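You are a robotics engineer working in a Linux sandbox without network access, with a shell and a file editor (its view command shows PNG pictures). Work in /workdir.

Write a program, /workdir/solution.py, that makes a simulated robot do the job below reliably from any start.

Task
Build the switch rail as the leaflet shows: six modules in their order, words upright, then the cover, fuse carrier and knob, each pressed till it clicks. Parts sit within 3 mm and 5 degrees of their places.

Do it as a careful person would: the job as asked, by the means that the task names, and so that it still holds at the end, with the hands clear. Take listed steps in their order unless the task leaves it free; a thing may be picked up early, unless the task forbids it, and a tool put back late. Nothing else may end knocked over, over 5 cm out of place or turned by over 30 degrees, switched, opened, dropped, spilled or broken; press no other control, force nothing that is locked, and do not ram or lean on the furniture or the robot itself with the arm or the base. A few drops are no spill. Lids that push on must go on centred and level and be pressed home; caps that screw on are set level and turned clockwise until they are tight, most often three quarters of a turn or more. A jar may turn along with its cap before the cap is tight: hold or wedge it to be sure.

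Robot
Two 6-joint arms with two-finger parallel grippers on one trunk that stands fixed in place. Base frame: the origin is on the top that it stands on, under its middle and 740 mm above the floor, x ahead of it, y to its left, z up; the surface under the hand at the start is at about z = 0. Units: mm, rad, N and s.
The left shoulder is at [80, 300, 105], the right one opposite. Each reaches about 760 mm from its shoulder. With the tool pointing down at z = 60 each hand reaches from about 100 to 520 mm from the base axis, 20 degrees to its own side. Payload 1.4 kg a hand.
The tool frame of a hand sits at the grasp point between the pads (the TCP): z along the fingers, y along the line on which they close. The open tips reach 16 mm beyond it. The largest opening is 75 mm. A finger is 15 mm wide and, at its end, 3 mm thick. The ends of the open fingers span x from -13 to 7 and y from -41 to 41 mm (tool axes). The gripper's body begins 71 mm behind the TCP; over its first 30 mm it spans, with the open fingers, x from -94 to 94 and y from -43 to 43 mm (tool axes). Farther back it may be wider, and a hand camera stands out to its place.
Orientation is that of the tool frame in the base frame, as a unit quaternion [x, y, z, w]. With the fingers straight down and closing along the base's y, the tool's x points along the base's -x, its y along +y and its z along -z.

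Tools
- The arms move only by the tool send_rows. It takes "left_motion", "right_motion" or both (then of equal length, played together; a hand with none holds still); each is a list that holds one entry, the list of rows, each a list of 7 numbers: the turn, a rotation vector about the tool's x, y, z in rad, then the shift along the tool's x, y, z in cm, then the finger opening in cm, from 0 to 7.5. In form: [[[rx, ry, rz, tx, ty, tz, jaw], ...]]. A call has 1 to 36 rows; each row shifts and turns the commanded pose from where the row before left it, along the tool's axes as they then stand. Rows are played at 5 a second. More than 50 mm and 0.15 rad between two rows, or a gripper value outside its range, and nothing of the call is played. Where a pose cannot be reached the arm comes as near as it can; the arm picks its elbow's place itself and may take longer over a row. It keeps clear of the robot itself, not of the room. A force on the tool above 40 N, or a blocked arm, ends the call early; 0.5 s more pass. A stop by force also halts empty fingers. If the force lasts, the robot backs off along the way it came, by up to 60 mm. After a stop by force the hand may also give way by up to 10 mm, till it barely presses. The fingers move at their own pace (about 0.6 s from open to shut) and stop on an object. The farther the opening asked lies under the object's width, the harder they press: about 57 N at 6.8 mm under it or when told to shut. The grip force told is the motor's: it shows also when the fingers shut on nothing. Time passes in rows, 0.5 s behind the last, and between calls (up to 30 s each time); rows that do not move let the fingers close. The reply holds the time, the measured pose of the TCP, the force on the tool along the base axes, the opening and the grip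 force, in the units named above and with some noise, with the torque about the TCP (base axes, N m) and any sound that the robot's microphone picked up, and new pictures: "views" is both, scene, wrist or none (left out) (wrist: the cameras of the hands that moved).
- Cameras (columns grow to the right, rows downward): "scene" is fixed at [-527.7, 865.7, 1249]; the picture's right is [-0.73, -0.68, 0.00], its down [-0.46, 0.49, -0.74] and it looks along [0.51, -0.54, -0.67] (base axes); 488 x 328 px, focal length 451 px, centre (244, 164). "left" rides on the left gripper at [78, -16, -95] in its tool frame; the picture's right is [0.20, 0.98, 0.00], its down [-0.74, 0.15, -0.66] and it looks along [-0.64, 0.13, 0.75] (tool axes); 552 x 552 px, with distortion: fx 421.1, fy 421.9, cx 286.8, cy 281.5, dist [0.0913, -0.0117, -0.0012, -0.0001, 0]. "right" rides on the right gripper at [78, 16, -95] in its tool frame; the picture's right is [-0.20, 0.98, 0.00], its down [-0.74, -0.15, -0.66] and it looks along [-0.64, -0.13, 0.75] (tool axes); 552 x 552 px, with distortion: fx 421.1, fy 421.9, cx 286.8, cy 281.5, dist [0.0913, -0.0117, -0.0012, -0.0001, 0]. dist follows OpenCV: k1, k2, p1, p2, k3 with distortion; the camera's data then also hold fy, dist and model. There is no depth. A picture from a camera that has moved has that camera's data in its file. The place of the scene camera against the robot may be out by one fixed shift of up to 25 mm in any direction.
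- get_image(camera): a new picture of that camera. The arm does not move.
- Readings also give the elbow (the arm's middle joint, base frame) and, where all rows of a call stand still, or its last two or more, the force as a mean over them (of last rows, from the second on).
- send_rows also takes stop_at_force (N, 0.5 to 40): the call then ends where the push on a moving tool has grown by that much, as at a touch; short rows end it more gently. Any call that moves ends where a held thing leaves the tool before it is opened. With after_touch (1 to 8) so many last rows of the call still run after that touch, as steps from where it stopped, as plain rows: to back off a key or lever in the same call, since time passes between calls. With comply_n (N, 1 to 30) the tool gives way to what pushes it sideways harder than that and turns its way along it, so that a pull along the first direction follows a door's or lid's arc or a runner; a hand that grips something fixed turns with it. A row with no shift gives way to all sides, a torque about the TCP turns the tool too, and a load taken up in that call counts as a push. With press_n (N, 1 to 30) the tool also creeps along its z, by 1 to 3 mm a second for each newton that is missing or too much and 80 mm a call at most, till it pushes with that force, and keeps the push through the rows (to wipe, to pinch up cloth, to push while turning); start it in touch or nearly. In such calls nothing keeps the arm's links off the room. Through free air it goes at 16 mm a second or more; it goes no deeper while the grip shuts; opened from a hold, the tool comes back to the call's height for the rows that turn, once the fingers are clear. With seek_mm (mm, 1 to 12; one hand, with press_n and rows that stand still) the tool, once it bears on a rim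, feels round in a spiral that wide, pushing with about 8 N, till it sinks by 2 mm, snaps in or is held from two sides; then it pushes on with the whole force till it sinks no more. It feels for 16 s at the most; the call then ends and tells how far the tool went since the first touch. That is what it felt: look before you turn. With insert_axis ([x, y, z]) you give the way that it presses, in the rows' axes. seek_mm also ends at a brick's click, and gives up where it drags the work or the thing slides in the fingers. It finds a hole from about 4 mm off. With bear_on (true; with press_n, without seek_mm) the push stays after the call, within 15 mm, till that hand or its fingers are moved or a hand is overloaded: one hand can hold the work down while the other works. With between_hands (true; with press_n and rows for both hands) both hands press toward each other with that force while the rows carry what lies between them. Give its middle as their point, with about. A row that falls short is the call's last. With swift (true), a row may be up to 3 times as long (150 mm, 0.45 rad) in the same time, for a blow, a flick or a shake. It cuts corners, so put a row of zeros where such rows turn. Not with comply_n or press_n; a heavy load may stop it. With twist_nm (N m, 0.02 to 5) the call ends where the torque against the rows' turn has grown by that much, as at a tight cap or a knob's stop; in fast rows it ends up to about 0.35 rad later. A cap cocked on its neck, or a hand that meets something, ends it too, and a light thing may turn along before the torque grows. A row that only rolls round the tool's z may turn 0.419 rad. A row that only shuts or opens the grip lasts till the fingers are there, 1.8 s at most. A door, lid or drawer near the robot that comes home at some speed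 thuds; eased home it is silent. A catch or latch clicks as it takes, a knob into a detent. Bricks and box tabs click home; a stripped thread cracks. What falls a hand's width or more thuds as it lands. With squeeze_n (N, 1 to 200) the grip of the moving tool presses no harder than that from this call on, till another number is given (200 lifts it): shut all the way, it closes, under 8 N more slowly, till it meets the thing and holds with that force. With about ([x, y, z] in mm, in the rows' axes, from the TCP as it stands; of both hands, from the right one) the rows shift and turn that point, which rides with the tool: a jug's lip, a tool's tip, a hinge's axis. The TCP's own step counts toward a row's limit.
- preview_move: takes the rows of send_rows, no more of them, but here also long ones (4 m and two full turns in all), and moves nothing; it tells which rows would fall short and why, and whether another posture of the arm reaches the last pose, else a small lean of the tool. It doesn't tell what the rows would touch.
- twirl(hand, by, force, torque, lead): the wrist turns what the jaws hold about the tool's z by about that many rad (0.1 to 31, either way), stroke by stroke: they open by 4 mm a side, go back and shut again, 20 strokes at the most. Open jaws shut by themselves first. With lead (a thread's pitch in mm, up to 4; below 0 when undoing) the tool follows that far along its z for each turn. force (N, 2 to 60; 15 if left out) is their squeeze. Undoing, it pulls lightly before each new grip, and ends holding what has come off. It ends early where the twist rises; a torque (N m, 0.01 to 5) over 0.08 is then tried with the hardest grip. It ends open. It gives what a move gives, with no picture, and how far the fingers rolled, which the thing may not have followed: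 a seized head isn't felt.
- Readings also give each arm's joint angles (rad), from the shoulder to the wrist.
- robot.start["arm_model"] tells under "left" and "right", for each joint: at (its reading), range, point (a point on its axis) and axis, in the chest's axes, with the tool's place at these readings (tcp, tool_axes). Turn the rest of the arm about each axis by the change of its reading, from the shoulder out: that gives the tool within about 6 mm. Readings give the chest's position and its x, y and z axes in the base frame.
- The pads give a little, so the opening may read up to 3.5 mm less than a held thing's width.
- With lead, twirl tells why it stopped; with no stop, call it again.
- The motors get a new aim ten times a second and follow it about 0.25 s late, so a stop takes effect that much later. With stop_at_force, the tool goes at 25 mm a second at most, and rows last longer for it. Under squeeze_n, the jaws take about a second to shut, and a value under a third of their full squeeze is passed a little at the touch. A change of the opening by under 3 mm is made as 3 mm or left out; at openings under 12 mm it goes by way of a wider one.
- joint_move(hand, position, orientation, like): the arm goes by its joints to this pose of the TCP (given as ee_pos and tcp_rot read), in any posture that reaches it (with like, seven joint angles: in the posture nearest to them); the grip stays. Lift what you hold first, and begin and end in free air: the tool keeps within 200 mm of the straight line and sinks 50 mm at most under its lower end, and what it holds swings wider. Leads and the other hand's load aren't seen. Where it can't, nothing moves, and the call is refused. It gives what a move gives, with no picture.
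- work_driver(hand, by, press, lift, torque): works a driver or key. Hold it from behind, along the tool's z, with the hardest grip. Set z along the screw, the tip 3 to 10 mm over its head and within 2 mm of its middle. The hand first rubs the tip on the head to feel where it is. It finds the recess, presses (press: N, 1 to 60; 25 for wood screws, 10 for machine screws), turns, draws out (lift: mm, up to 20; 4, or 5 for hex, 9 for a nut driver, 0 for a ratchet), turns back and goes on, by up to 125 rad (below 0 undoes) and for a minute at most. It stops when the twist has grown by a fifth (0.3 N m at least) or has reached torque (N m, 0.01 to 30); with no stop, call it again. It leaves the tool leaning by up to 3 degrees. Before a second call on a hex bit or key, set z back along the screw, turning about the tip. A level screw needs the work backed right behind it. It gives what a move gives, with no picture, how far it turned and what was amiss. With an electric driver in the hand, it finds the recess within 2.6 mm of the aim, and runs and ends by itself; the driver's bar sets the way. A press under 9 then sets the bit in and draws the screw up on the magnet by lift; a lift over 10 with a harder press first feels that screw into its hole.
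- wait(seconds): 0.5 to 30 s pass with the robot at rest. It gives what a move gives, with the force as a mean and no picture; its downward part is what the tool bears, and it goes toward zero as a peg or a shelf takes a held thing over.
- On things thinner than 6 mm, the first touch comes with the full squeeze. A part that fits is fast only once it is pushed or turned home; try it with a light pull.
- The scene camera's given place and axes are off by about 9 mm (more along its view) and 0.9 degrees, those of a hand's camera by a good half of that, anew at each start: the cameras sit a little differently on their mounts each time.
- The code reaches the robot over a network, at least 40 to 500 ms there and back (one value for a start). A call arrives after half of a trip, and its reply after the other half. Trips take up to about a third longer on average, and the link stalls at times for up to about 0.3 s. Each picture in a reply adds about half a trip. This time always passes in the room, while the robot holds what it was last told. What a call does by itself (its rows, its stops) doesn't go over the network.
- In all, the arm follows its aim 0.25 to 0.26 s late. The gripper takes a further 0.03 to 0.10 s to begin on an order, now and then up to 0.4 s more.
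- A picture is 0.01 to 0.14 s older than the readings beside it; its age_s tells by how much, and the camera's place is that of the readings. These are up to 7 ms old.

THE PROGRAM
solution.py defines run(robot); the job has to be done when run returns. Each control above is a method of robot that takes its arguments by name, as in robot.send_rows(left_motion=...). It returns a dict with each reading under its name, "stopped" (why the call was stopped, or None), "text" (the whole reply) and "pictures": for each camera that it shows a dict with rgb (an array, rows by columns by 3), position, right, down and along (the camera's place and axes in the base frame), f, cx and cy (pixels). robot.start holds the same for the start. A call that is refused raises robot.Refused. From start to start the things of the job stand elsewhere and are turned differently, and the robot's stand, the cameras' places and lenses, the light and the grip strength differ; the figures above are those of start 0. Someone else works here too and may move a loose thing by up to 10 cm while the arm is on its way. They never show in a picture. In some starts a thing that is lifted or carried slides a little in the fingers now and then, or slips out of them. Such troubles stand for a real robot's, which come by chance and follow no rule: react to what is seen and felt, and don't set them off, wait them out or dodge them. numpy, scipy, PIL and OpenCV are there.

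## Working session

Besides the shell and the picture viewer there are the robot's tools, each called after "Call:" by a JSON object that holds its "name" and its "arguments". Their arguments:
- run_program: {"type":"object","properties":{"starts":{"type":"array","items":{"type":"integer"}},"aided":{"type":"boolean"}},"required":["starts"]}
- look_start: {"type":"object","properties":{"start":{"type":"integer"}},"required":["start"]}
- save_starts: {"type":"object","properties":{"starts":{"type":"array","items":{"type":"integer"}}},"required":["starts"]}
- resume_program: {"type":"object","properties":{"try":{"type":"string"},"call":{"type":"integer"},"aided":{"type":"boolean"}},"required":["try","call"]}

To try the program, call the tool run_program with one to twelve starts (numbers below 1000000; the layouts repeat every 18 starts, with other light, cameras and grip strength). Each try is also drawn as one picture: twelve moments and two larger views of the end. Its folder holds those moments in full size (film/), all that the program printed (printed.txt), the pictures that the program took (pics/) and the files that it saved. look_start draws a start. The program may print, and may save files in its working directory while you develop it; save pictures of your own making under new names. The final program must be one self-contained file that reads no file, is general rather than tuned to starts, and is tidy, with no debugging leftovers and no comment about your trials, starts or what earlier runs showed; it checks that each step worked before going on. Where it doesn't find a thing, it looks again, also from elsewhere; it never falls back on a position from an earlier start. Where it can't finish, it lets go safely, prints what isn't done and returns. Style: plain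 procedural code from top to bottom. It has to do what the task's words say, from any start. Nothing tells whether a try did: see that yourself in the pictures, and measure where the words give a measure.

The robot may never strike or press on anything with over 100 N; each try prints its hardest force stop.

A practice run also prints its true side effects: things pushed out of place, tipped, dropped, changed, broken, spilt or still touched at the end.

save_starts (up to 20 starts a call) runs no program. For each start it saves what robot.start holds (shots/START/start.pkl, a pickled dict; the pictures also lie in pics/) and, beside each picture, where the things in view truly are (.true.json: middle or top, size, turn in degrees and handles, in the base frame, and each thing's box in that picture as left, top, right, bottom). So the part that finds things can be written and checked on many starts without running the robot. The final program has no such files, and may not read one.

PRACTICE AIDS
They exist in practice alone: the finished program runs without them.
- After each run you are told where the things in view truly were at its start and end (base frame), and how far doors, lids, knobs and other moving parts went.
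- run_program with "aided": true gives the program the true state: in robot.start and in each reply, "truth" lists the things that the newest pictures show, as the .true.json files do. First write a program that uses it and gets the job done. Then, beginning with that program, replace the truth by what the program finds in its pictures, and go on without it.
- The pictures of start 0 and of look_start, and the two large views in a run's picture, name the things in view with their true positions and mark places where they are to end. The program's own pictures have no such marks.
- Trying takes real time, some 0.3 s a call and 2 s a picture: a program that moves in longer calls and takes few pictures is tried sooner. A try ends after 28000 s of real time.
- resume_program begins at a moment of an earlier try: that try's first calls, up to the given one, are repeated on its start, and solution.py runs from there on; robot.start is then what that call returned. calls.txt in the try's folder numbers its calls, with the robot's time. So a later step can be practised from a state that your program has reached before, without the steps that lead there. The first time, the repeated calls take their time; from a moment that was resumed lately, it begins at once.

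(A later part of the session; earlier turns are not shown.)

```bash
cd /workdir/dev; cat src/1_shapes.py
```

```text
"""Builds the appliance switch rail: six modules, the cover, the fuse carrier and the knob.

The hand cameras are calibrated on the fingers and the arms on the rail. Every part is found by
fitting its shape to the pictures, regrasped on the mat until it can be taken from above the right
way round, steered into its seat by sight and pressed till it clicks. Units: mm, rad and N.
"""
from itertools import islice

import cv2
import numpy as np
from scipy.optimize import minimize
from scipy.sparse.csgraph import dijkstra
from scipy.spatial import cKDTree
from scipy.spatial.transform import Rotation

DEG = np.pi / 180
HANDS = ("left", "right")
OTHER = {"left": "right", "right": "left"}
DOWN = np.diag([-1.0, 1.0, -1.0])
TIP = 16


class Setback(Exception):
    """A step did not work out; the caller looks again and plans anew."""


class Lost(Setback):
    """A part is not where it was thought to be."""


class Unseen(Setback):
    """A part does not show anywhere on the mat."""


# ---------------------------------------------------------------- poses

def spin(axis, angle):
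    """Rotation matrices about the x (0), y (1) or z (2) axis."""
    angle = np.asarray(angle, float)
    i, j = (axis + 1) % 3, (axis + 2) % 3
    R = np.zeros(angle.shape + (3, 3))
    R[..., axis, axis] = 1
    R[..., i, i] = R[..., j, j] = np.cos(angle)
    R[..., j, i], R[..., i, j] = np.sin(angle), -np.sin(angle)
    return R


def turn(vector):
    return Rotation.from_rotvec(vector).as_matrix()


def rotvec(R):
    return Rotation.from_matrix(R).as_rotvec()


def frame(R=np.eye(3), p=(0, 0, 0)):
    R, p = np.asarray(R), np.asarray(p)
    M = np.zeros(np.broadcast_shapes(R.shape[:-2], p.shape[:-1]) + (4, 4))
    M[..., :3, :3], M[..., :3, 3], M[..., 3, 3] = R, p, 1
    return M


def shift(x=0, y=0, z=0):
    return frame(p=(x, y, z))


def inv(M):
    return np.linalg.inv(M)


def apply(M, points):
    """The points (n, 3) as moved by one pose or by each of many."""
    points = np.asarray(points, float)
    if points.ndim == 1:
        return M[..., :3, :3] @ points + M[..., :3, 3]
    return points @ np.swapaxes(M[..., :3, :3], -1, -2) + M[..., None, :3, 3]


def nudge(M, step, pivot):
    """M shifted by step[:3] and turned by step[3:] about the pivot."""
    R = turn(step[3:])
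    return frame(R, pivot - R @ pivot + step[:3]) @ M


def offset(A, B, at=(0, 0, 0)):
    """The shift (of their own point `at`) and the turn that take pose A to pose B."""
    return np.r_[apply(B, at) - apply(A, at), rotvec(B[:3, :3] @ A[:3, :3].T)]


def size(vector):
    return float(np.linalg.norm(vector))


# ---------------------------------------------------------------- shapes

(MAT, BLACK, WHITE, GREY, RED, BLUE, GREEN, YELLOW, WOOD, CARD, ORANGE, SLATE, PAPER, METAL,
 LIT_BLACK, LIT_WHITE, LIT_GREY, DIM_WHITE, DIM_GREY, MIRROR) = range(20)

# Mean and spread of log brightness, greenness and warmth, each against the mat's.
PAINTS = np.array([
    [[-0.15, 0.000, 0.00], [0.45, 0.022, 0.045]],
    [[-1.10, -0.100, -0.01], [0.45, 0.050, 0.075]],
    [[0.25, -0.107, 0.035], [0.40, 0.026, 0.055]],
    [[-0.15, -0.112, -0.02], [0.35, 0.026, 0.055]],
    [[-0.60, -0.480, 0.95], [0.45, 0.140, 0.300]],
    [[-0.45, -0.170, -0.80], [0.45, 0.060, 0.260]],
    [[-0.40, 0.450, -0.18], [0.45, 0.170, 0.130]],
    [[-0.35, 0.390, 1.40], [0.45, 0.140, 0.330]],
    [[-0.20, -0.047, 0.50], [0.45, 0.030, 0.100]],
    [[-0.25, -0.110, 0.68], [0.45, 0.040, 0.170]],
    [[-0.20, -0.200, 1.35], [0.45, 0.090, 0.300]],
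    [[-0.30, -0.120, -0.04], [0.35, 0.026, 0.055]],
    [[0.15, -0.105, 0.08], [0.40, 0.028, 0.070]],
    [[0.10, -0.112, 0.00], [0.85, 0.030, 0.060]],
    [[-0.70, -0.115, 0.00], [0.30, 0.035, 0.055]],
    [[0.42, -0.108, 0.03], [0.33, 0.026, 0.055]],
    [[0.05, -0.115, -0.03], [0.28, 0.026, 0.055]],
    [[-0.15, -0.085, 0.045], [0.35, 0.028, 0.055]],
    [[-0.55, -0.085, -0.02], [0.33, 0.030, 0.055]],
    [[-0.30, -0.035, -0.01], [0.65, 0.055, 0.065]]], np.float32)

# What each paint looks like on upright faces and on faces that look up.
SHADES = np.tile(np.arange(len(PAINTS)), (2, 1))
SHADES[:, [BLACK, WHITE, GREY, MIRROR]] = [[BLACK, DIM_WHITE, DIM_GREY, MIRROR], [LIT_BLACK, LIT_WHITE, LIT_GREY, METAL]]


def solid(low, high, paint, side=None):
    """The convex piece between two matching flat outlines."""
    low, high = np.array(low, float), np.array(high, float)
    corners = np.vstack([low, high])
    cap = np.cross(low[1] - low[0], low[2] - low[1])
    normals = np.vstack([np.cross(np.roll(low, -1, 0) - low, high - low), cap, cap])
    anchors = np.vstack([low, high[0], low[0]])
    outward = np.sign(((anchors - corners.mean(0)) * normals).sum(1))
    normals *= (outward / np.linalg.norm(normals, axis=1))[:, None]
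    return dict(corners=corners, normals=normals, offsets=(normals * anchors).sum(1),
                starts=np.vstack([low, high, low]),
                ends=np.vstack([np.roll(low, -1, 0), np.roll(high, -1, 0), high]),
                paints=np.array([paint if side is None else side] * len(low) + [paint] * 2))


def box(sx, sy, z0, z1, paint, side=None, x=0, y=0, taper=0):
    signs = np.array([[-1, -1, 0], [1, -1, 0], [1, 1, 0], [-1, 1, 0]])
    outline = signs * [sx / 2, sy / 2, 0]
    return solid(outline - taper * signs + [x, y, z0], outline + [x, y, z1], paint, side)


def drum(d0, d1, z0, z1, paint, side=None, sides=20):
    ring = spin(2, np.arange(sides) * 2 * np.pi / sides)[:, :, 0] / 2
    return solid(ring * d0 + [0, 0, z0], ring * d1 + [0, 0, z1], paint, side)


def pierced(sx, sy, hx, hy, places, z0, z1, paint, side=None):
    """A slab with a row of hx by hy holes."""
    bounds = np.r_[-sx / 2, np.add.outer(places, [-hx / 2, hx / 2]).ravel(), sx / 2].reshape(-1, 2)
    return ([box(sx, (sy - hy) / 2, z0, z1, paint, side, y=s * (sy + hy) / 4) for s in (-1, 1)]
            + [box(b - a, hy, z0, z1, paint, side, x=(a + b) / 2) for a, b in bounds])


def moved(pieces, M):
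    out = []
    for piece in pieces:
        normals = piece["normals"] @ M[:3, :3].T
        out.append(dict(piece, normals=normals, offsets=piece["offsets"] + normals @ M[:3, 3],
                        **{key: apply(M, piece[key]) for key in ("corners", "starts", "ends")}))
    return out


def corners_of(pieces):
    return np.vstack([piece["corners"] for piece in pieces])


def middle_of(pieces):
    corners = corners_of(pieces)
    return (corners.min(0) + corners.max(0)) / 2


def module(paint, *top):
    """A module: x across it, y towards the top of its word, z up from its foot."""
    return [box(21.8, 39.8, 0, 1.9, BLACK, taper=1.8), box(21.8, 39.8, 1.9, 21.7, BLACK),
            box(27.9, 45.9, 21.7, 24, paint), *top]


def bezel(paint):
    return [box(24.1, 32.1, 24, 31.4, paint), box(21, 29, 31.4, 33.1, paint, taper=-1.55)]


def fingers(opening):
    """Both fingers in the tool frame, from their sections (z, x from, x to, inside, outside)."""
    sections = [(14, -5, 6, 0, 2.75), (-1.5, -19.2, 5.9, 0.15, 5.65), (-12.8, -29.6, 5.9, 0.9, 7.65),
                (-52.2, -65, 5.9, 3.3, 24.5), (-69.5, -94, 5.9, 3.3, 25)]
    out = []
    for s in (-1, 1):
        rings = [[[x, s * (opening / 2 + y), z] for x, y in ((a, i), (b, i), (b, o), (a, o))]
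                 for z, a, b, i, o in sections]
        out += [solid(low, high, BLACK) for low, high in zip(rings, rings[1:])]
    return out


BAYS = (np.arange(6) - 2.5) * 31
RAIL_TOP = 42
ROCKERS = {"red oven module": RED, "blue fridge module": BLUE,
           "green washer module": GREEN, "yellow hood module": YELLOW}
FUSE, DIMMER = "white fuse module", "grey dimmer module"
COVER, CARRIER, KNOB = "cover", "fuse carrier", "knob"
MODULES = [FUSE, *ROCKERS, DIMMER]
PARTS = [*MODULES, COVER, CARRIER, KNOB]

SHAPES = {
    FUSE: module(WHITE, *pierced(24, 32, 10.6, 25, [0], 24, 32.5, WHITE)),
    **{name: module(WHITE, *bezel(WHITE), box(18.6, 25.4, 33.1, 38.3, paint))
       for name, paint in ROCKERS.items()},
    DIMMER: module(GREY, *bezel(GREY), drum(5.9, 5.9, 33.1, 45.5, METAL, MIRROR, 12)),
    COVER: pierced(218, 58, 26, 33.8, BAYS, 0, 8, METAL, MIRROR),
    CARRIER: [box(9.8, 24.1, 0, 1.3, BLACK, taper=1.3), box(9.8, 24.1, 1.3, 7.8, BLACK),
              box(15.9, 27, 7.8, 18, BLACK), box(13.7, 24.8, 18, 19, BLACK, taper=-1.1)],
    KNOB: [drum(27.4, 27.2, 0, 16.8, METAL, MIRROR), drum(27.2, 24.9, 16.8, 18, METAL, MIRROR)],
    "rail": [*pierced(211.7, 51.9, 22.5, 40.5, BAYS, 12, RAIL_TOP, SLATE, BLACK),
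             box(207, 47, 12, RAIL_TOP - 23, BLACK), box(283, 80, 0.5, 12, WOOD),
             *[box(10.8, 47.8, RAIL_TOP, RAIL_TOP + 2, SLATE, BLACK, x=x) for x in (-99.7, 99.7)],
             *[box(119.7, 12.6, 12, 22, WOOD, y=y) for y in (-32.7, 32.7)],
             *moved([drum(15, 20, 0, 22, ORANGE, sides=10)], frame(spin(1, 90 * DEG), (-128, 0, 27.5)))],
    "carton": [box(130, 360, 0, 60, CARD)],
    "leaflet": [*moved([box(420, 2, 0, 295, PAPER, y=1)], frame(spin(0, -26.1 * DEG))),
                box(420, 193, 0, 2, PAPER, y=96.5)],
}

# Where each part belongs in the rail's frame, whose x runs from the orange gland to the far end.
SEATS = {**{name: shift(x, 0, RAIL_TOP - 22) for name, x in zip(MODULES, BAYS)},
         COVER: shift(0, 0, RAIL_TOP + 2), CARRIER: shift(BAYS[0], 0, RAIL_TOP + 3),
         KNOB: shift(BAYS[5], 0, RAIL_TOP + 11)}


def rests_of(name):
    """The poses in which a part can lie on the mat, upright first."""
    if name in MODULES:
        tilts = [(1, 0), (1, -82.3), (1, 82.3), (0, 82.3), (0, -82.3), (1, 133 if name == DIMMER else 180)]
    elif name == CARRIER:
        tilts = [(1, 0), (1, 90), (1, -90), (1, 70.5), (1, -70.5), (0, 90), (0, -90), (1, 180)]
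    else:
        tilts = [(1, 0), (1, 180)] + [(1, 90)] * (name == KNOB)
    out = []
    for axis, angle in tilts:
        M = frame(spin(axis, angle * DEG))
        x, y, _ = apply(M, middle_of(SHAPES[name]))
        out.append(shift(-x, -y, -apply(M, corners_of(SHAPES[name]))[:, 2].min()) @ M)
    return np.array(out)


RESTS = {name: rests_of(name) for name in PARTS}
MIDDLES = {name: middle_of(pieces) for name, pieces in SHAPES.items()}


def nearest_rest(name, pose):
    return int(np.argmax(RESTS[name][:, 2, :3] @ pose[2, :3]))


def at_rest(name, pose):
    """The nearest pose in which the part lies on the mat."""
    rest = RESTS[name][nearest_rest(name, pose)]
    R = pose[:3, :3] @ rest[:3, :3].T
    yaw = np.arctan2(R[1, 0] - R[0, 1], R[0, 0] + R[1, 1])
    return frame(spin(2, yaw), apply(pose, MIDDLES[name]) * [1, 1, 0]) @ rest


def perched(name, pose):
    """Whether the part leans on something or lies on top of it."""
    miss = offset(at_rest(name, pose), pose, MIDDLES[name])
    return miss[2] > 14 or size(miss[3:]) > (3 if name == COVER else 7) * DEG


def levelled(name, pose):
    """The pose as it is best remembered; the knob is rolled so that its y axis is level."""
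    if name == KNOB and abs(pose[2, 2]) < 0.99:
        pose = pose @ frame(spin(2, np.arctan2(-pose[2, 1], -pose[2, 0])))
    return pose if perched(name, pose) else at_rest(name, pose)
```

```bash
cd /workdir/dev; cat src/2_arms.py
```

```text
# ---------------------------------------------------------------- arms

HOME = np.array([0, 0, np.pi / 2, np.pi / 2, np.pi / 2, 0])
PARKED = np.array([-0.8, -0.2, 1.85, 1.25, np.pi / 2, 0])
JOINT_AXES = (2, 1, 1, 1, 0, 2)


def read_pose(reply, hand):
    return frame(Rotation.from_quat(reply[hand + "_tcp_rot"]).as_matrix(), reply[hand + "_ee_pos"])


def given_camera(picture):
    axes = np.c_[picture["right"], picture["down"], picture["along"]]
    return frame(Rotation.from_matrix(axes).as_matrix(), picture["position"])


def read_arm(start, hand):
    """The arm's geometry at the HOME angles, with room for its calibration."""
    model, joints = start["arm_model"][hand], [0, 1, 3, 4, 5, 6]
    chest = np.array(start["chest position"])
    points, axes = np.array(model["point"])[joints] + chest, np.array(model["axis"])[joints]
    M = np.eye(4)
    for i, angle in enumerate(HOME - np.array(model["at"])[joints]):
        step = nudge(np.eye(4), np.r_[0, 0, 0, axes[i] * angle], points[i])
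        points[i], axes[i], M = apply(M, points[i]), M[:3, :3] @ axes[i], M @ step
    mount = inv(read_pose(start, hand)) @ given_camera(start["pictures"][hand])
    return dict(points=points, signs=np.round(axes.sum(1)), limits=np.array(model["range"])[joints],
                tool=frame(DOWN, apply(M, np.array(model["tcp"]) + chest)), given_mount=mount,
                mount=mount, errors=np.zeros(15), jaw=75.0, mat=None, view=None, load=None)


def chain(arm, q):
    """The tool's pose and each joint's point and axis at the joint angles q."""
    M, points, axes = frame(p=np.zeros(q.shape[:-1] + (3,))), [], []
    for i, (point, axis, sign) in enumerate(zip(arm["points"], JOINT_AXES, arm["signs"])):
        points.append(apply(M, point))
        axes.append(M[..., :3, axis] * sign)
        R = spin(axis, sign * (q[..., i] - HOME[i]))
        M = M @ frame(R, point - R @ point)
    return M @ arm["tool"], np.stack(points, -2), np.stack(axes, -2)


def solve(arm, G):
    """The joint angles for tool poses G, and how far from full stretch the arm is."""
    p = arm["points"]
    wrist = np.array([p[5, 0], p[0, 1], p[4, 2]])
    R = G[..., :3, :3] @ DOWN
    W = G[..., :3, 3] + R @ (wrist - arm["tool"][:3, 3]) - [p[0, 0], p[0, 1], 0]
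    yaw = np.arctan2(W[..., 1], W[..., 0])
    R = spin(2, -yaw) @ R
    pitch, roll = np.arctan2(R[..., 0, 2], R[..., 2, 2]), np.arctan2(R[..., 1, 0], R[..., 1, 1])
    lean = -np.arcsin(np.clip(R[..., 1, 2], -1, 1))
    base, upper, fore, hand = (v[2] + 1j * v[0] for v in (p[1], p[2] - p[1], p[3] - p[2], wrist - p[3]))
    span = W[..., 2] + 1j * (np.hypot(W[..., 0], W[..., 1]) + p[0, 0]) - base - hand * np.exp(1j * pitch)
    bend = (abs(span) ** 2 - abs(upper) ** 2 - abs(fore) ** 2) / (2 * abs(upper) * abs(fore))
    elbow = np.arccos(np.clip(bend, -1, 1)) - np.angle(fore / upper)
    shoulder = np.angle(span / (upper + fore * np.exp(1j * elbow)))
    angles = np.stack([yaw, shoulder, elbow, pitch - shoulder - elbow, lean, roll], -1)
    return HOME + arm["signs"] * angles, 2 * (1 - abs(bend))


def trim_of(arm):
    """The errors are six of the joints, a shift and a turn of the tool, and a shift of the whole arm."""
    return frame(turn(arm["errors"][9:12]), arm["errors"][6:9])


def true_tool(arm, q):
    """Where the tool really is when the motors read q."""
    return shift(*arm["errors"][12:]) @ chain(arm, q + arm["errors"][:6])[0] @ trim_of(arm)


def reach(arm, G):
    """The motor angles that really put the tool at G, and their margin to the arm's limits."""
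    q, slack = solve(arm, shift(*-arm["errors"][12:]) @ G @ inv(trim_of(arm)))
    q = q - arm["errors"][:6]
    return q, np.minimum(slack, np.minimum(q - arm["limits"][:, 0], arm["limits"][:, 1] - q).min(-1))


def angles_now(job, hand):
    return solve(job["arms"][hand], read_pose(job["reply"], hand))[0]


def tool_now(job, hand):
    return true_tool(job["arms"][hand], angles_now(job, hand))


def width_now(job, hand):
    return job["reply"][hand + "_grip_width"]


# ---------------------------------------------------------------- clearance

def hand_balls(opening):
    """Balls (x, y, z, radius) that cover the gripper, its camera and the wrist."""
    balls = []
    for z in (TIP, 11, 6, 0, -6, -12, -22, -32, -42, -52, -62):
        back = np.interp(-z, [-TIP, 13, 52, 70], [-6, -30, -65, -94])
        thick = np.interp(-z, [-TIP, 13, 52], [3, 7.7, 24.5])
        balls += [(x, s * (opening / 2 + y), z, 0.07 * (TIP - z)) for s in (-1, 1)
                  for x in (6, (6 + back) / 2, back) for y in ([thick] if z < 0 else [0, thick])]
    balls += [(x, y, -84, 22) for x in (-80, -50, -20, 8) for y in (-52, -18, 18, 52)]
    balls += [(86, y, -109, 26) for y in (-16, 16)]
    return np.array(balls + [(45, 0, -118, 24), (-55, 0, -125, 50), (-44, 0, -195, 85)])


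def block(M, pieces):
    """The box round some pieces, as (pose, half sizes, rounding)."""
    corners = corners_of(pieces)
    return M @ frame(p=middle_of(pieces)), np.ptp(corners, axis=0) / 2, 0


def rod(a, b, radius):
    a, b = np.array(a, float), np.array(b, float)
    R = Rotation.align_vectors([b - a], [[0, 0, 1]])[0].as_matrix()
    return frame(R, (a + b) / 2), np.array([0, 0, size(b - a) / 2]), radius


def trunk_blocks(job):
    """The robot's mast, and the posts and feet of its arms."""
    blocks = [rod((0, 0, -50), (0, 0, 400), 54)]
    for arm in job["arms"].values():
        x, y, _ = arm["points"][0]
        blocks += [rod((x, y, -50), (x + 10, y, 110), 36), (shift(x, y), np.array([40, 102, 8]), 0)]
    return blocks


def furniture_blocks(job):
    """The trunk, the cartons, and the leaflet with the space behind its middle."""
    blocks = trunk_blocks(job)
    for kind, M in job["furniture"]:
        if kind == "leaflet":
            face = M @ frame(spin(0, -26.1 * DEG)) @ shift(z=130)
            blocks += [(face @ shift(y=3), np.array([213, 3, 170]), 0), (face @ shift(y=60), np.array([150, 60, 170]), 0)]
        else:
            blocks.append(block(M, SHAPES[kind]))
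    return blocks


def fixed_blocks(job):
    """The furniture, and the rail with what it holds."""
    blocks, rail = furniture_blocks(job), SHAPES["rail"]
    if job["rail"] is not None:
        blocks += [block(job["rail"], pieces) for pieces in (rail[:9], rail[10:11], rail[13:15], rail[15:])]
        blocks += [block(job["rail"] @ SEATS[name], SHAPES[name]) for name in job["seated"]]
    return blocks


def part_blocks(job, but=None):
    return [block(M, SHAPES[name]) for name, M in job["loose"].items() if name != but]


def all_blocks(job, but=None):
    return fixed_blocks(job) + part_blocks(job, but)


def arm_blocks(job, hand, q=None):
    """An arm as an obstacle to the other one, as it stands or at the motor angles q."""
    tool, joints, _ = chain(job["arms"][hand], angles_now(job, hand) if q is None else q)
    return [rod(joints[1], joints[2], 50), rod(joints[2], joints[3], 50), rod(joints[3], joints[5], 70),
            (tool @ shift(0, 0, -60), np.array([105, 65, 75]), 0)]


def gaps(points, blocks):
    """The distance of each point from the nearest block, up to 150 mm."""
    flat = points.reshape(-1, 3).astype(np.float32)
    out = np.full(len(flat), 150, np.float32)
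    for M, half, rounding in blocks:
        local = np.abs((flat - M[:3, 3].astype(np.float32)) @ M[:3, :3].astype(np.float32))
        x, y, z = (local[:, i] - np.float32(half[i]) for i in range(3))
        outside = np.sqrt(np.maximum(x, 0) ** 2 + np.maximum(y, 0) ** 2 + np.maximum(z, 0) ** 2)
        out = np.minimum(out, outside + np.minimum(np.maximum(np.maximum(x, y), z), 0) - rounding)
    return out.reshape(points.shape[:-1])


def clearance(G, balls, blocks):
    """For each tool pose, the smallest gap between the balls and the blocks or, the tips apart, the mat."""
    points = apply(G, balls[:, :3])
    above = np.where(balls[:, 3] < 1.5, 150, points[..., 2])
    return (np.minimum(gaps(points, blocks), above) - balls[:, 3]).min(-1)


def own_gap(arm, q, G):
    """The gap between the gripper and the space that the robot keeps round its upper arm and both posts."""
    joints = chain(arm, q)[1]
    points = apply(G, [(x, s * y, z) for x, y, z in ((68, 12, -119), (-10, 44, -56), (-69, 41, -93), (0, 0, 8))
                       for s in (-1, 1)])
    foot, other = (joints[..., :1, :] * [1, side, 0] for side in (1, -1))
    gap = 100 * (2.85 - q[..., 2])
    for a, b, radius in ((joints[..., 1:2, :], joints[..., 2:3, :], 76), (foot, foot + [0, 0, 102], 89),
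                         (other, other + [0, 0, 150], 105)):
        along = ((points - a) * (b - a)).sum(-1, keepdims=True) / np.square(b - a).sum(-1, keepdims=True)
        gap = np.minimum(gap, np.linalg.norm(points - a - np.clip(along, 0, 1) * (b - a), axis=-1).min(-1) - radius)
    return gap


# ---------------------------------------------------------------- moves

def send(job, hand, rows, **options):
    """Plays rows, keeps the readings and counts the catches that are heard to take and to let go."""
    for first in range(0, len(rows), 36):
        part = [[float(v) for v in row] for row in rows[first:first + 36]]
        job["reply"] = job["robot"].send_rows(**{hand + "_motion": [part]}, **options)
        heard = job["reply"].get("heard", "")
        job["clicks"] += heard.count("snap") + heard.count("click") - heard.count("pop")
        if job["reply"].get("heard") or job["reply"]["stopped"]: print("    t%.0f" % job["reply"]["t"], job["reply"].get("heard"), (job["reply"]["stopped"] or "")[:110], job["reply"][hand + "_wrist_force"])  #DBG
        if "short" in job["reply"]["text"]: print("    SHORT", [l[:170] for l in job["reply"]["text"].split("\n") if "short" in l], angles_now(job, hand))  #DBG
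        if job["reply"]["stopped"]:
            break
    return job["reply"]


def still(job, hand, count):
    return [[0, 0, 0, 0, 0, 0, job["arms"][hand]["jaw"] / 10]] * count


def rows_through(job, hand, path, pace):
    """Rows from where the motors stand through the motor angles in path, pace mm at most each."""
    poses = chain(job["arms"][hand], np.array([angles_now(job, hand), *path]))[0]
    rows = []
    for A, B in zip(poses, poses[1:]):
        twist, step = rotvec(A[:3, :3].T @ B[:3, :3]), B[:3, 3] - A[:3, 3]
        count = int(max(size(twist) / 0.14, size(step) / pace)) + 1
        for i in range(count):
            R = A[:3, :3] @ turn(twist * i / count)
            rows.append([*twist / count, *R.T @ step / count / 10, job["arms"][hand]["jaw"] / 10])
    return rows


def glide(job, hand, goal, pace=12, **options):
    """Moves the tool straight to a nearby pose; tells whether it got there without a stop."""
    arm = job["arms"][hand]
    q = np.clip(reach(arm, goal)[0], *arm["limits"].T)
    return not send(job, hand, rows_through(job, hand, [q], pace) + still(job, hand, 1), **options)["stopped"]


def set_jaw(job, hand, opening, **options):
    job["arms"][hand]["jaw"] = float(np.clip(opening, 0, 75))
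    send(job, hand, still(job, hand, 3), **options)
    return width_now(job, hand)


def moving_balls(job, hand):
    """The gripper's balls, with those of the part that it holds."""
    arm = job["arms"][hand]
    balls, load = hand_balls(max(width_now(job, hand), arm["jaw"])), arm["load"]
    if load is not None:
        points = apply(load["pose"], edge_samples(SHAPES[load["name"]], 25)[0])
        balls = np.vstack([balls, np.c_[points, np.full(len(points), 2.0)]])
    return balls


def room_gauge(job, hand, other=None):
    """A function that tells, for motor angles, the gripper's gaps to things, the mat and its own arm."""
    arm = job["arms"][hand]
    blocks = all_blocks(job) + arm_blocks(job, OTHER[hand], other)
    balls = moving_balls(job, hand)

    def room(q):
        G = true_tool(arm, q)
        points = apply(G, balls[:, :3])
        return np.c_[(gaps(points, blocks) - balls[:, 3]).min(1),
                     (points[..., 2] - balls[:, 3]).min(1) - job["floor"], own_gap(arm, q, G)]
    return room


def route(job, hand, goal):
    """Motor angles along a short and clear way to the goal, through raised or random postures."""
    arm, room, weights = job["arms"][hand], room_gauge(job, hand), np.array([1, 1, 1, 0.6, 0.6, 0.4])
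    ends = np.array([angles_now(job, hand), reach(arm, goal)[0]])
    raised = reach(arm, np.array([shift(z=z) @ G for G in (tool_now(job, hand), goal) for z in (20, 45, 80, 130)]))[0]
    drawn = ends[0] + job["dice"].random((200, 1)) * (ends[1] - ends[0]) + job["dice"].normal(0, 0.33, (200, 6))
    vias = np.clip(np.vstack([raised, drawn]), arm["limits"][:, 0] + 0.03, arm["limits"][:, 1] - 0.03)
    vias = vias[(room(vias).min(1) > 12) & (room(vias)[:, 1] < 220) & (reach(arm, true_tool(arm, vias))[1] > 0.02)]
    nodes, at_ends = np.vstack([ends, vias[:70]]), room(ends)

    def leg(i, j):
        count = int(np.abs((nodes[j] - nodes[i]) * weights).max() / 0.03) + 1
        return np.linspace(nodes[i], nodes[j], count + 1)[1:]

    def shortfall(path):
        from_ends = np.abs(path[:, None] - ends).max(2, keepdims=True) * 60 + at_ends - 1
        return max(0, (np.minimum(from_ends.min(1), 12) - room(path)).max())

    costs = np.linalg.norm((nodes[:, None] - nodes) * weights, axis=2) + 0.05
    checked, best = {}, (np.inf, None)
    for _ in range(150):
        onward, way = dijkstra(costs, indices=1, return_predecessors=True)[1], [0]
        while way[-1] != 1:
            way.append(onward[way[-1]])
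        legs = list(zip(way, way[1:]))
        fresh = [pair for pair in legs if pair not in checked]
        for i, j in fresh:
            checked[i, j] = checked[j, i] = shortfall(leg(i, j))
            costs[i, j] = costs[j, i] = costs[i, j] + checked[i, j] / 3
        if max(checked[pair] for pair in legs) < 7:
            best = min(best, (sum(costs[pair] for pair in legs), legs))
        if not fresh:
            break
    if best[1] is None:
        raise Setback("no clear way for the %s hand" % hand)
    return [q for pair in best[1] for q in leg(*pair)[::-2][::-1]]


def travel(job, hand, goal):
    """Moves the tool to the goal round everything that is known to be in the way."""
    rows = rows_through(job, hand, route(job, hand, goal), 40)
    stopped = send(job, hand, rows + still(job, hand, 1))["stopped"]
    miss = offset(tool_now(job, hand), goal)
    if stopped or size(miss[:3]) > 15 or size(miss[3:]) > 0.1:
        raise Setback("the %s hand did not get there (%s)" % (hand, stopped or "it fell short"))


def park(job, hand):
    """Folds an arm away on its own side."""
    if np.abs(angles_now(job, hand) - PARKED).max() > 0.1:
        travel(job, hand, true_tool(job["arms"][hand], PARKED))
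```

```bash
cd /workdir/dev; cat src/3_vision.py
```

```text
# ---------------------------------------------------------------- pictures

def project(K, points):
    return points[..., :2] / points[..., 2:] * [K[0, 0], K[1, 1]] + K[:2, 2]


def rays(K, pixels):
    flat = (pixels - K[:2, 2]) / [K[0, 0], K[1, 1]]
    return np.concatenate([flat, np.ones(flat.shape[:-1] + (1,))], -1)


def sample(image, pixels):
    """The image at any pixel positions (rows, columns, 2); zero outside it."""
    pixels = np.clip(pixels, -1e4, 1e4).astype(np.float32)
    return cv2.remap(image, pixels[..., 0], pixels[..., 1], cv2.INTER_LINEAR)


def disc(radius):
    return cv2.getStructuringElement(cv2.MORPH_ELLIPSE, (2 * int(radius) + 1,) * 2)


def cast(pieces, origins, directions):
    """The depth, paint and normal of what each ray hits first (MAT where it hits nothing)."""
    count = len(directions)
    depth, paint, normal = np.full(count, np.inf), np.zeros(count, int), np.zeros((count, 3))
    origins, directions = np.atleast_2d(origins).T.astype(np.float32), directions.T.astype(np.float32)
    for piece in pieces:
        normals = piece["normals"].astype(np.float32)
        slope = normals @ directions + np.float32(1e-12)
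        t = (piece["offsets"].astype(np.float32)[:, None] - normals @ origins) / slope
        entries = np.where(slope < 0, t, -np.inf)
        entry = entries.max(0)
        hit = np.flatnonzero((entry < np.where(slope > 0, t, np.inf).min(0)) & (entry > 0) & (entry < depth))
        face = entries[:, hit].argmax(0)
        depth[hit], paint[hit], normal[hit] = entry[hit], piece["paints"][face], piece["normals"][face]
    return depth, paint, normal


def cast_from(view, pieces, M, pixels):
    """As cast, for pixels and the pose M in the camera's frame; metal that does not look up is a mirror."""
    depth, paint, normal = cast(pieces, inv(M)[:3, 3], rays(view["K"], pixels).reshape(-1, 3) @ M[:3, :3])
    return depth, np.where((paint == METAL) & (normal @ (view["up"] @ M[:3, :3]) < 0.5), MIRROR, paint), normal


def silhouette(view, pieces, M, grow=0):
    """The pixels that the pieces cover at the pose M in the camera's frame."""
    mask = np.zeros(view["rgb"].shape[:2], np.uint8)
    for piece in pieces:
        a, b = apply(M, piece["starts"]), apply(M, piece["ends"])
        cut = (a[:, 2] > 5) != (b[:, 2] > 5)
        crossings = a[cut] + (b - a)[cut] * (5 - a[cut, 2:]) / (b - a)[cut, 2:]
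        points = np.vstack([a[a[:, 2] > 5], b[b[:, 2] > 5], crossings])
        if len(points) > 2:
            outline = cv2.convexHull(np.round(project(view["K"], points) * 8).astype(np.int32))
            cv2.fillConvexPoly(mask, outline, 1, shift=3)
    return (cv2.dilate(mask, disc(grow)) if grow else mask) > 0


def paint_scores(arm, rgb, free):
    """How well each pixel (at half size) fits each paint: 0 for the best paint, down to -4."""
    logs = np.log(cv2.pyrDown(rgb.astype(np.float32)) + 8)
    colour = logs @ np.float32([[1 / 3, -0.5, 1], [1 / 3, 1, 0], [1 / 3, -0.5, -1]])
    pixels = colour[free[::2, ::2]]
    mat = pixels[(pixels[:, 1] > 0.06) & (pixels[:, 1] < 0.22) & (abs(pixels[:, 2] - 0.05) < 0.27)]
    if len(mat) > 3000 or arm["mat"] is None:
        arm["mat"] = np.median(mat if len(mat) else pixels, axis=0)
    colour = colour - arm["mat"]
    grain = np.clip(np.exp(-0.9 * (colour[..., :1] + 0.6)), 1, 2.5) ** np.float32([0, 1, 1])
    fits = np.array([-0.5 * (((colour - mean) / spread / grain) ** 2).sum(2) for mean, spread in PAINTS])
    return np.clip(fits - fits[:MIRROR].max(0), -4, 0).astype(np.float16)


def make_view(job, hand, picture):
    """A hand camera's picture, straightened, with what the fitting needs."""
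    arm = job["arms"][hand]
    K = np.array([[picture["f"], 0, picture["cx"] - 0.5],
                  [0, picture.get("fy", picture["f"]), picture["cy"] - 0.5], [0, 0, 1]])
    straighten = lambda image: cv2.undistort(image, K, np.array(picture.get("dist", np.zeros(5)), float))
    rgb = straighten(picture["rgb"])
    inside = cv2.erode(straighten(np.full(rgb.shape[:2], 255, np.uint8)), disc(4), borderValue=0) > 250
    roots = 16 * np.sqrt(cv2.GaussianBlur(rgb.astype(np.float32), (0, 0), 0.6) + 4)
    tones = roots @ np.float32([[1 / 3, -0.75, 0.8], [1 / 3, 1.5, 0], [1 / 3, -0.75, -0.8]])
    tones[..., 1:] = cv2.GaussianBlur(tones[..., 1:], (0, 0), 0.6)
    view = dict(hand=hand, K=K, rgb=rgb, tones=tones, inside=inside, opening=width_now(job, hand),
                up=given_camera(picture)[2, :3], q=solve(arm, given_camera(picture) @ inv(arm["given_mount"]))[0])
    gripper = fingers(view["opening"]) + [box(122, 160, -100, -62, BLACK, x=-39)]
    view["free"] = inside & ~silhouette(view, gripper, inv(arm["mount"]), 5)
    view["scores"] = paint_scores(arm, rgb, view["free"])
    return view


def look(job, hand):
    return make_view(job, hand, job["robot"].get_image(camera=hand)["pictures"][hand])


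def camera_of(job, view):
    arm = job["arms"][view["hand"]]
    return true_tool(arm, view["q"]) @ arm["mount"]


def paint_gain(view, paint, free):
    """What each pixel gains from being taken for this paint rather than for the background."""
    scores = view["scores"]
    gain = scores[paint].astype(np.float32) - np.maximum(scores[MAT].astype(np.float32), -2)
    return np.where(free[::2, ::2], gain, 0).astype(np.float32)


# ---------------------------------------------------------------- fitting shapes

def match(view, camera, pieces, poses, free, span, grain, stiffness=100):
    """Slides each pose over the picture by up to span mm, in steps of grain mm, keeping near its height.

    Returns (gain in square mm, pose) for each, the best first.
    """
    K, seen = view["K"], inv(camera) @ poses
    middles = apply(seen, middle_of(pieces))
    depth = middles[:, 2].mean()
    if depth < 40:
        return []
    stride, steps = grain * K[0, 0] / depth, int(span / grain)
    corners = apply(seen, corners_of(pieces)).reshape(-1, 3)
    pixels = project(K, np.c_[corners[:, :2], np.maximum(corners[:, 2], 20)])
    low = np.maximum(pixels.min(0), -steps * stride)
    counts = ((np.minimum(pixels.max(0), np.array(free.shape[::-1]) + steps * stride) - low) / stride + 2).astype(int)
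    if counts.min() < 3:
        return []
    wide = low + stride * np.dstack(np.meshgrid(*[np.arange(-steps, n + steps) for n in counts]))
    beams = rays(K, wide[steps:steps + counts[1], steps:steps + counts[0]]).reshape(-1, 3)
    origins = np.repeat(inv(seen)[:, :3, 3], len(beams), axis=0)
    _, drawn, normals = cast(pieces, origins, (beams @ seen[:, :3, :3]).reshape(-1, 3))
    upward = (normals * np.repeat(poses[:, 2, :3], len(beams), axis=0)).sum(1) > 0.5
    drawn = SHADES[upward.astype(int), np.where(drawn == METAL, MIRROR, drawn)].reshape(-1, *counts[::-1])
    gains = {paint: sample(cv2.GaussianBlur(paint_gain(view, paint, free), (0, 0), stride / 6), wide / 2)
             for paint in np.unique(drawn) if paint != MAT}
    found = []
    for pose, middle, picture in zip(poses, middles, drawn):
        total = np.zeros((2 * steps + 1,) * 2, np.float32)
        for paint, gain in gains.items():
            total += cv2.matchTemplate(gain, (picture == paint).astype(np.float32), cv2.TM_CCORR)
        row, column = np.unravel_index(total.argmax(), total.shape)
        beam = camera[:3, :3] @ rays(K, project(K, middle) + (np.array([column, row]) - steps) * stride)
        old = apply(camera, middle)
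        weighed = beam * [1, 1, stiffness]
        new = camera[:3, 3] + beam * (weighed @ (old - camera[:3, 3])) / (weighed @ beam)
        found.append((total.max() * grain ** 2, frame(p=new - old) @ pose))
    return sorted(found, key=lambda item: -item[0])


def edge_samples(pieces, spacing):
    """Points along all edges of the pieces, and the edges' directions there."""
    a, b = (np.vstack([piece[key] for piece in pieces]) for key in ("starts", "ends"))
    lengths = np.linalg.norm(b - a, axis=1)
    counts = np.maximum(1, np.round(lengths / spacing)).astype(int)
    edge = np.repeat(np.arange(len(a)), counts)
    share = np.concatenate([(np.arange(n) + 0.5) / n for n in counts])
    return a[edge] + (b - a)[edge] * share[:, None], ((b - a) / lengths[:, None])[edge]


def visible_edges(view, pieces, M, points, directions, free, crowd, screens=()):
    """The edge points that show at the pose M: their numbers, pixels, normals and both paints.

    Creases within crowd pixels of a change of paint are left out, as they would be taken for it.
    """
    K, seen = view["K"], apply(M, points)
    index = np.flatnonzero(seen[:, 2] > 20)
    pixels = project(K, seen[index])
    shown = sample(free.astype(np.float32), pixels[None])[0] > 0.99 if len(index) else np.zeros(0, bool)
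    index, pixels = index[shown], pixels[shown]
    along = project(K, seen[index] + 0.1 * directions[index] @ M[:3, :3].T) - pixels
    normals = np.c_[-along[:, 1], along[:, 0]] / (np.linalg.norm(along, axis=1)[:, None] + 1e-12)
    (d1, p1, n1), (d2, p2, n2) = (cast_from(view, pieces, M, pixels + s * normals) for s in (-0.1, 0.1))
    near = np.minimum(d1, d2)
    keep = abs(near - seen[index, 2]) < 0.6
    keep &= (p1 != p2) | (np.maximum(d1, d2) > near + 0.8) | ((n1 * n2).sum(1) < 0.8)
    keep &= cast(screens, np.zeros(3), rays(K, pixels))[0] > near - 1
    strong = keep & (p1 != p2)
    if strong.any():
        keep &= strong | (cKDTree(pixels[strong]).query(pixels)[0] > crowd)
    return index[keep], pixels[keep], normals[keep], p1[keep], p2[keep]


def find_edges(view, pixels, normals, before, after, span):
    """How far along its normal each edge lies in the picture, and how clear it is (0 to 1)."""
    steps = np.arange(-span - 1.5, span + 1.6, 0.5)
    line = pixels[:, None] + steps[:, None] * normals[:, None]
    profile = sum(sample(view["tones"], line + k * normals[:, None, ::-1] * [1, -1]) for k in (-1.5, 0, 1.5)) / 3
    slope, steps = profile[:, 3:] - profile[:, :-3], (steps[3:] + steps[:-3]) / 2
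    strength = np.linalg.norm(slope, axis=2)
    expected = (PAINTS[after, 0] - PAINTS[before, 0]) / (PAINTS[after, 1] ** 2 + PAINTS[before, 1] ** 2)
    fitting = (slope * (expected * [1, 0.4, 0.8])[:, None]).sum(2) >= 0
    fitting |= (np.maximum(before, after) == MIRROR)[:, None]
    peak = (strength[:, 1:-1] >= strength[:, 2:]) & (strength[:, 1:-1] > strength[:, :-2]) & fitting[:, 1:-1]
    merit = peak * np.sqrt(strength[:, 1:-1]) * np.exp(-0.5 * (steps[1:-1] / span) ** 2)
    row, best = np.arange(len(pixels)), merit.argmax(1) + 1
    a, b, c = strength[row, best - 1], strength[row, best], strength[row, best + 1]
    clear = np.clip((b - 3) / 8, 0, 1) * (merit.max(1) > 0)
    return np.where(clear > 0, steps[best] + 0.25 * (a - c) / np.minimum(a - 2 * b + c, -1e-6), span), clear


def fit_edges(sights, pose, pivot, slack, spans, spacing):
    """Refines a pose on the edges in some pictures; returns it and the share of edges that agree.

    Each sight is (view, camera, pieces, free pixels, pieces that may hide them). slack is how far
    the pose may be off, in mm and rad along the axes of the frame that it is given in.
    """
    samples = [edge_samples(sight[2], spacing) for sight in sights]
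    prior, stiffness = pose, 1 / np.square(slack)
    for span in spans:
        found = []
        for (view, camera, pieces, free, screens), (points, directions) in zip(sights, samples):
            index, pixels, normals, before, after = visible_edges(
                view, pieces, inv(camera) @ pose, points, directions, free, span + 4, moved(screens, inv(camera)))
            if len(index) < 15:
                continue
            away, clear = find_edges(view, pixels, normals, before, after, span)
            faint = (before == after) | ((np.maximum(before, after) == MIRROR) & (np.minimum(before, after) == MAT))
            found.append((view["K"], camera, points[index], normals, (pixels * normals).sum(1) + away, clear, faint))
        if not found:
            return pose, 0.0
        for _ in range(4):
            centre = apply(pose, pivot)
            H, g, agreeing, counted = np.diag(stiffness), stiffness * offset(pose, prior, pivot), 0, 0
            for K, camera, points, normals, target, clear, faint in found:
                placed = apply(pose, points)
                seen = apply(inv(camera), placed)
                miss = target - (project(K, seen) * normals).sum(1)
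                pull = normals * [K[0, 0], K[1, 1]] / seen[:, 2:]
                pull = np.c_[pull, -(pull * seen[:, :2]).sum(1) / seen[:, 2]] @ camera[:3, :3].T
                J = np.c_[pull, np.cross(placed - centre, pull)]
                weight = clear / (1 + (4 * miss / span) ** 2) * 200 / max(len(miss), 100)
                H, g = H + J.T @ (J * weight[:, None]), g + J.T @ (weight * miss)
                worth = np.where(faint, 0.3, 1)
                agreeing, counted = agreeing + (worth * (abs(miss) < 1.2) * (clear > 0.1)).sum(), counted + worth.sum()
            pose = nudge(pose, np.linalg.solve(H, g), centre)
    return pose, agreeing / counted


def paint_agreement(view, camera, pieces, pose, free, screens=()):
    """The share of the shape that shows, and how well its paints fit there (0 to 1, the worst counting double)."""
    M = inv(camera) @ pose
    corners = apply(M, corners_of(pieces))
    if corners[:, 2].min() < 10:
        return 0.0, 0.0
    outline = project(view["K"], corners)
    pixels = np.dstack(np.meshgrid(*np.linspace(outline.min(0), outline.max(0), 60).T))
    depth, paints, _ = cast_from(view, pieces, M, pixels)
    in_front = depth < cast_from(view, screens, inv(camera), pixels)[0] + 1
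    paints = paints.reshape(60, 60)
    shown = in_front.reshape(60, 60) & (sample(free.astype(np.float32), pixels) > 0.5)
    if not shown.any():
        return 0.0, 0.0
    fits = [1 + sample(view["scores"][[paint, *SHADES[:, paint]]].astype(np.float32).max(0), pixels / 2)
            [shown & (paints == paint)] / 4 for paint in np.unique(paints[shown])]
    worst = min(fit.mean() for fit in fits if len(fit) > 0.05 * shown.sum())
    return shown.sum() / (paints != MAT).sum(), (np.concatenate(fits).mean() + worst) / 2
```

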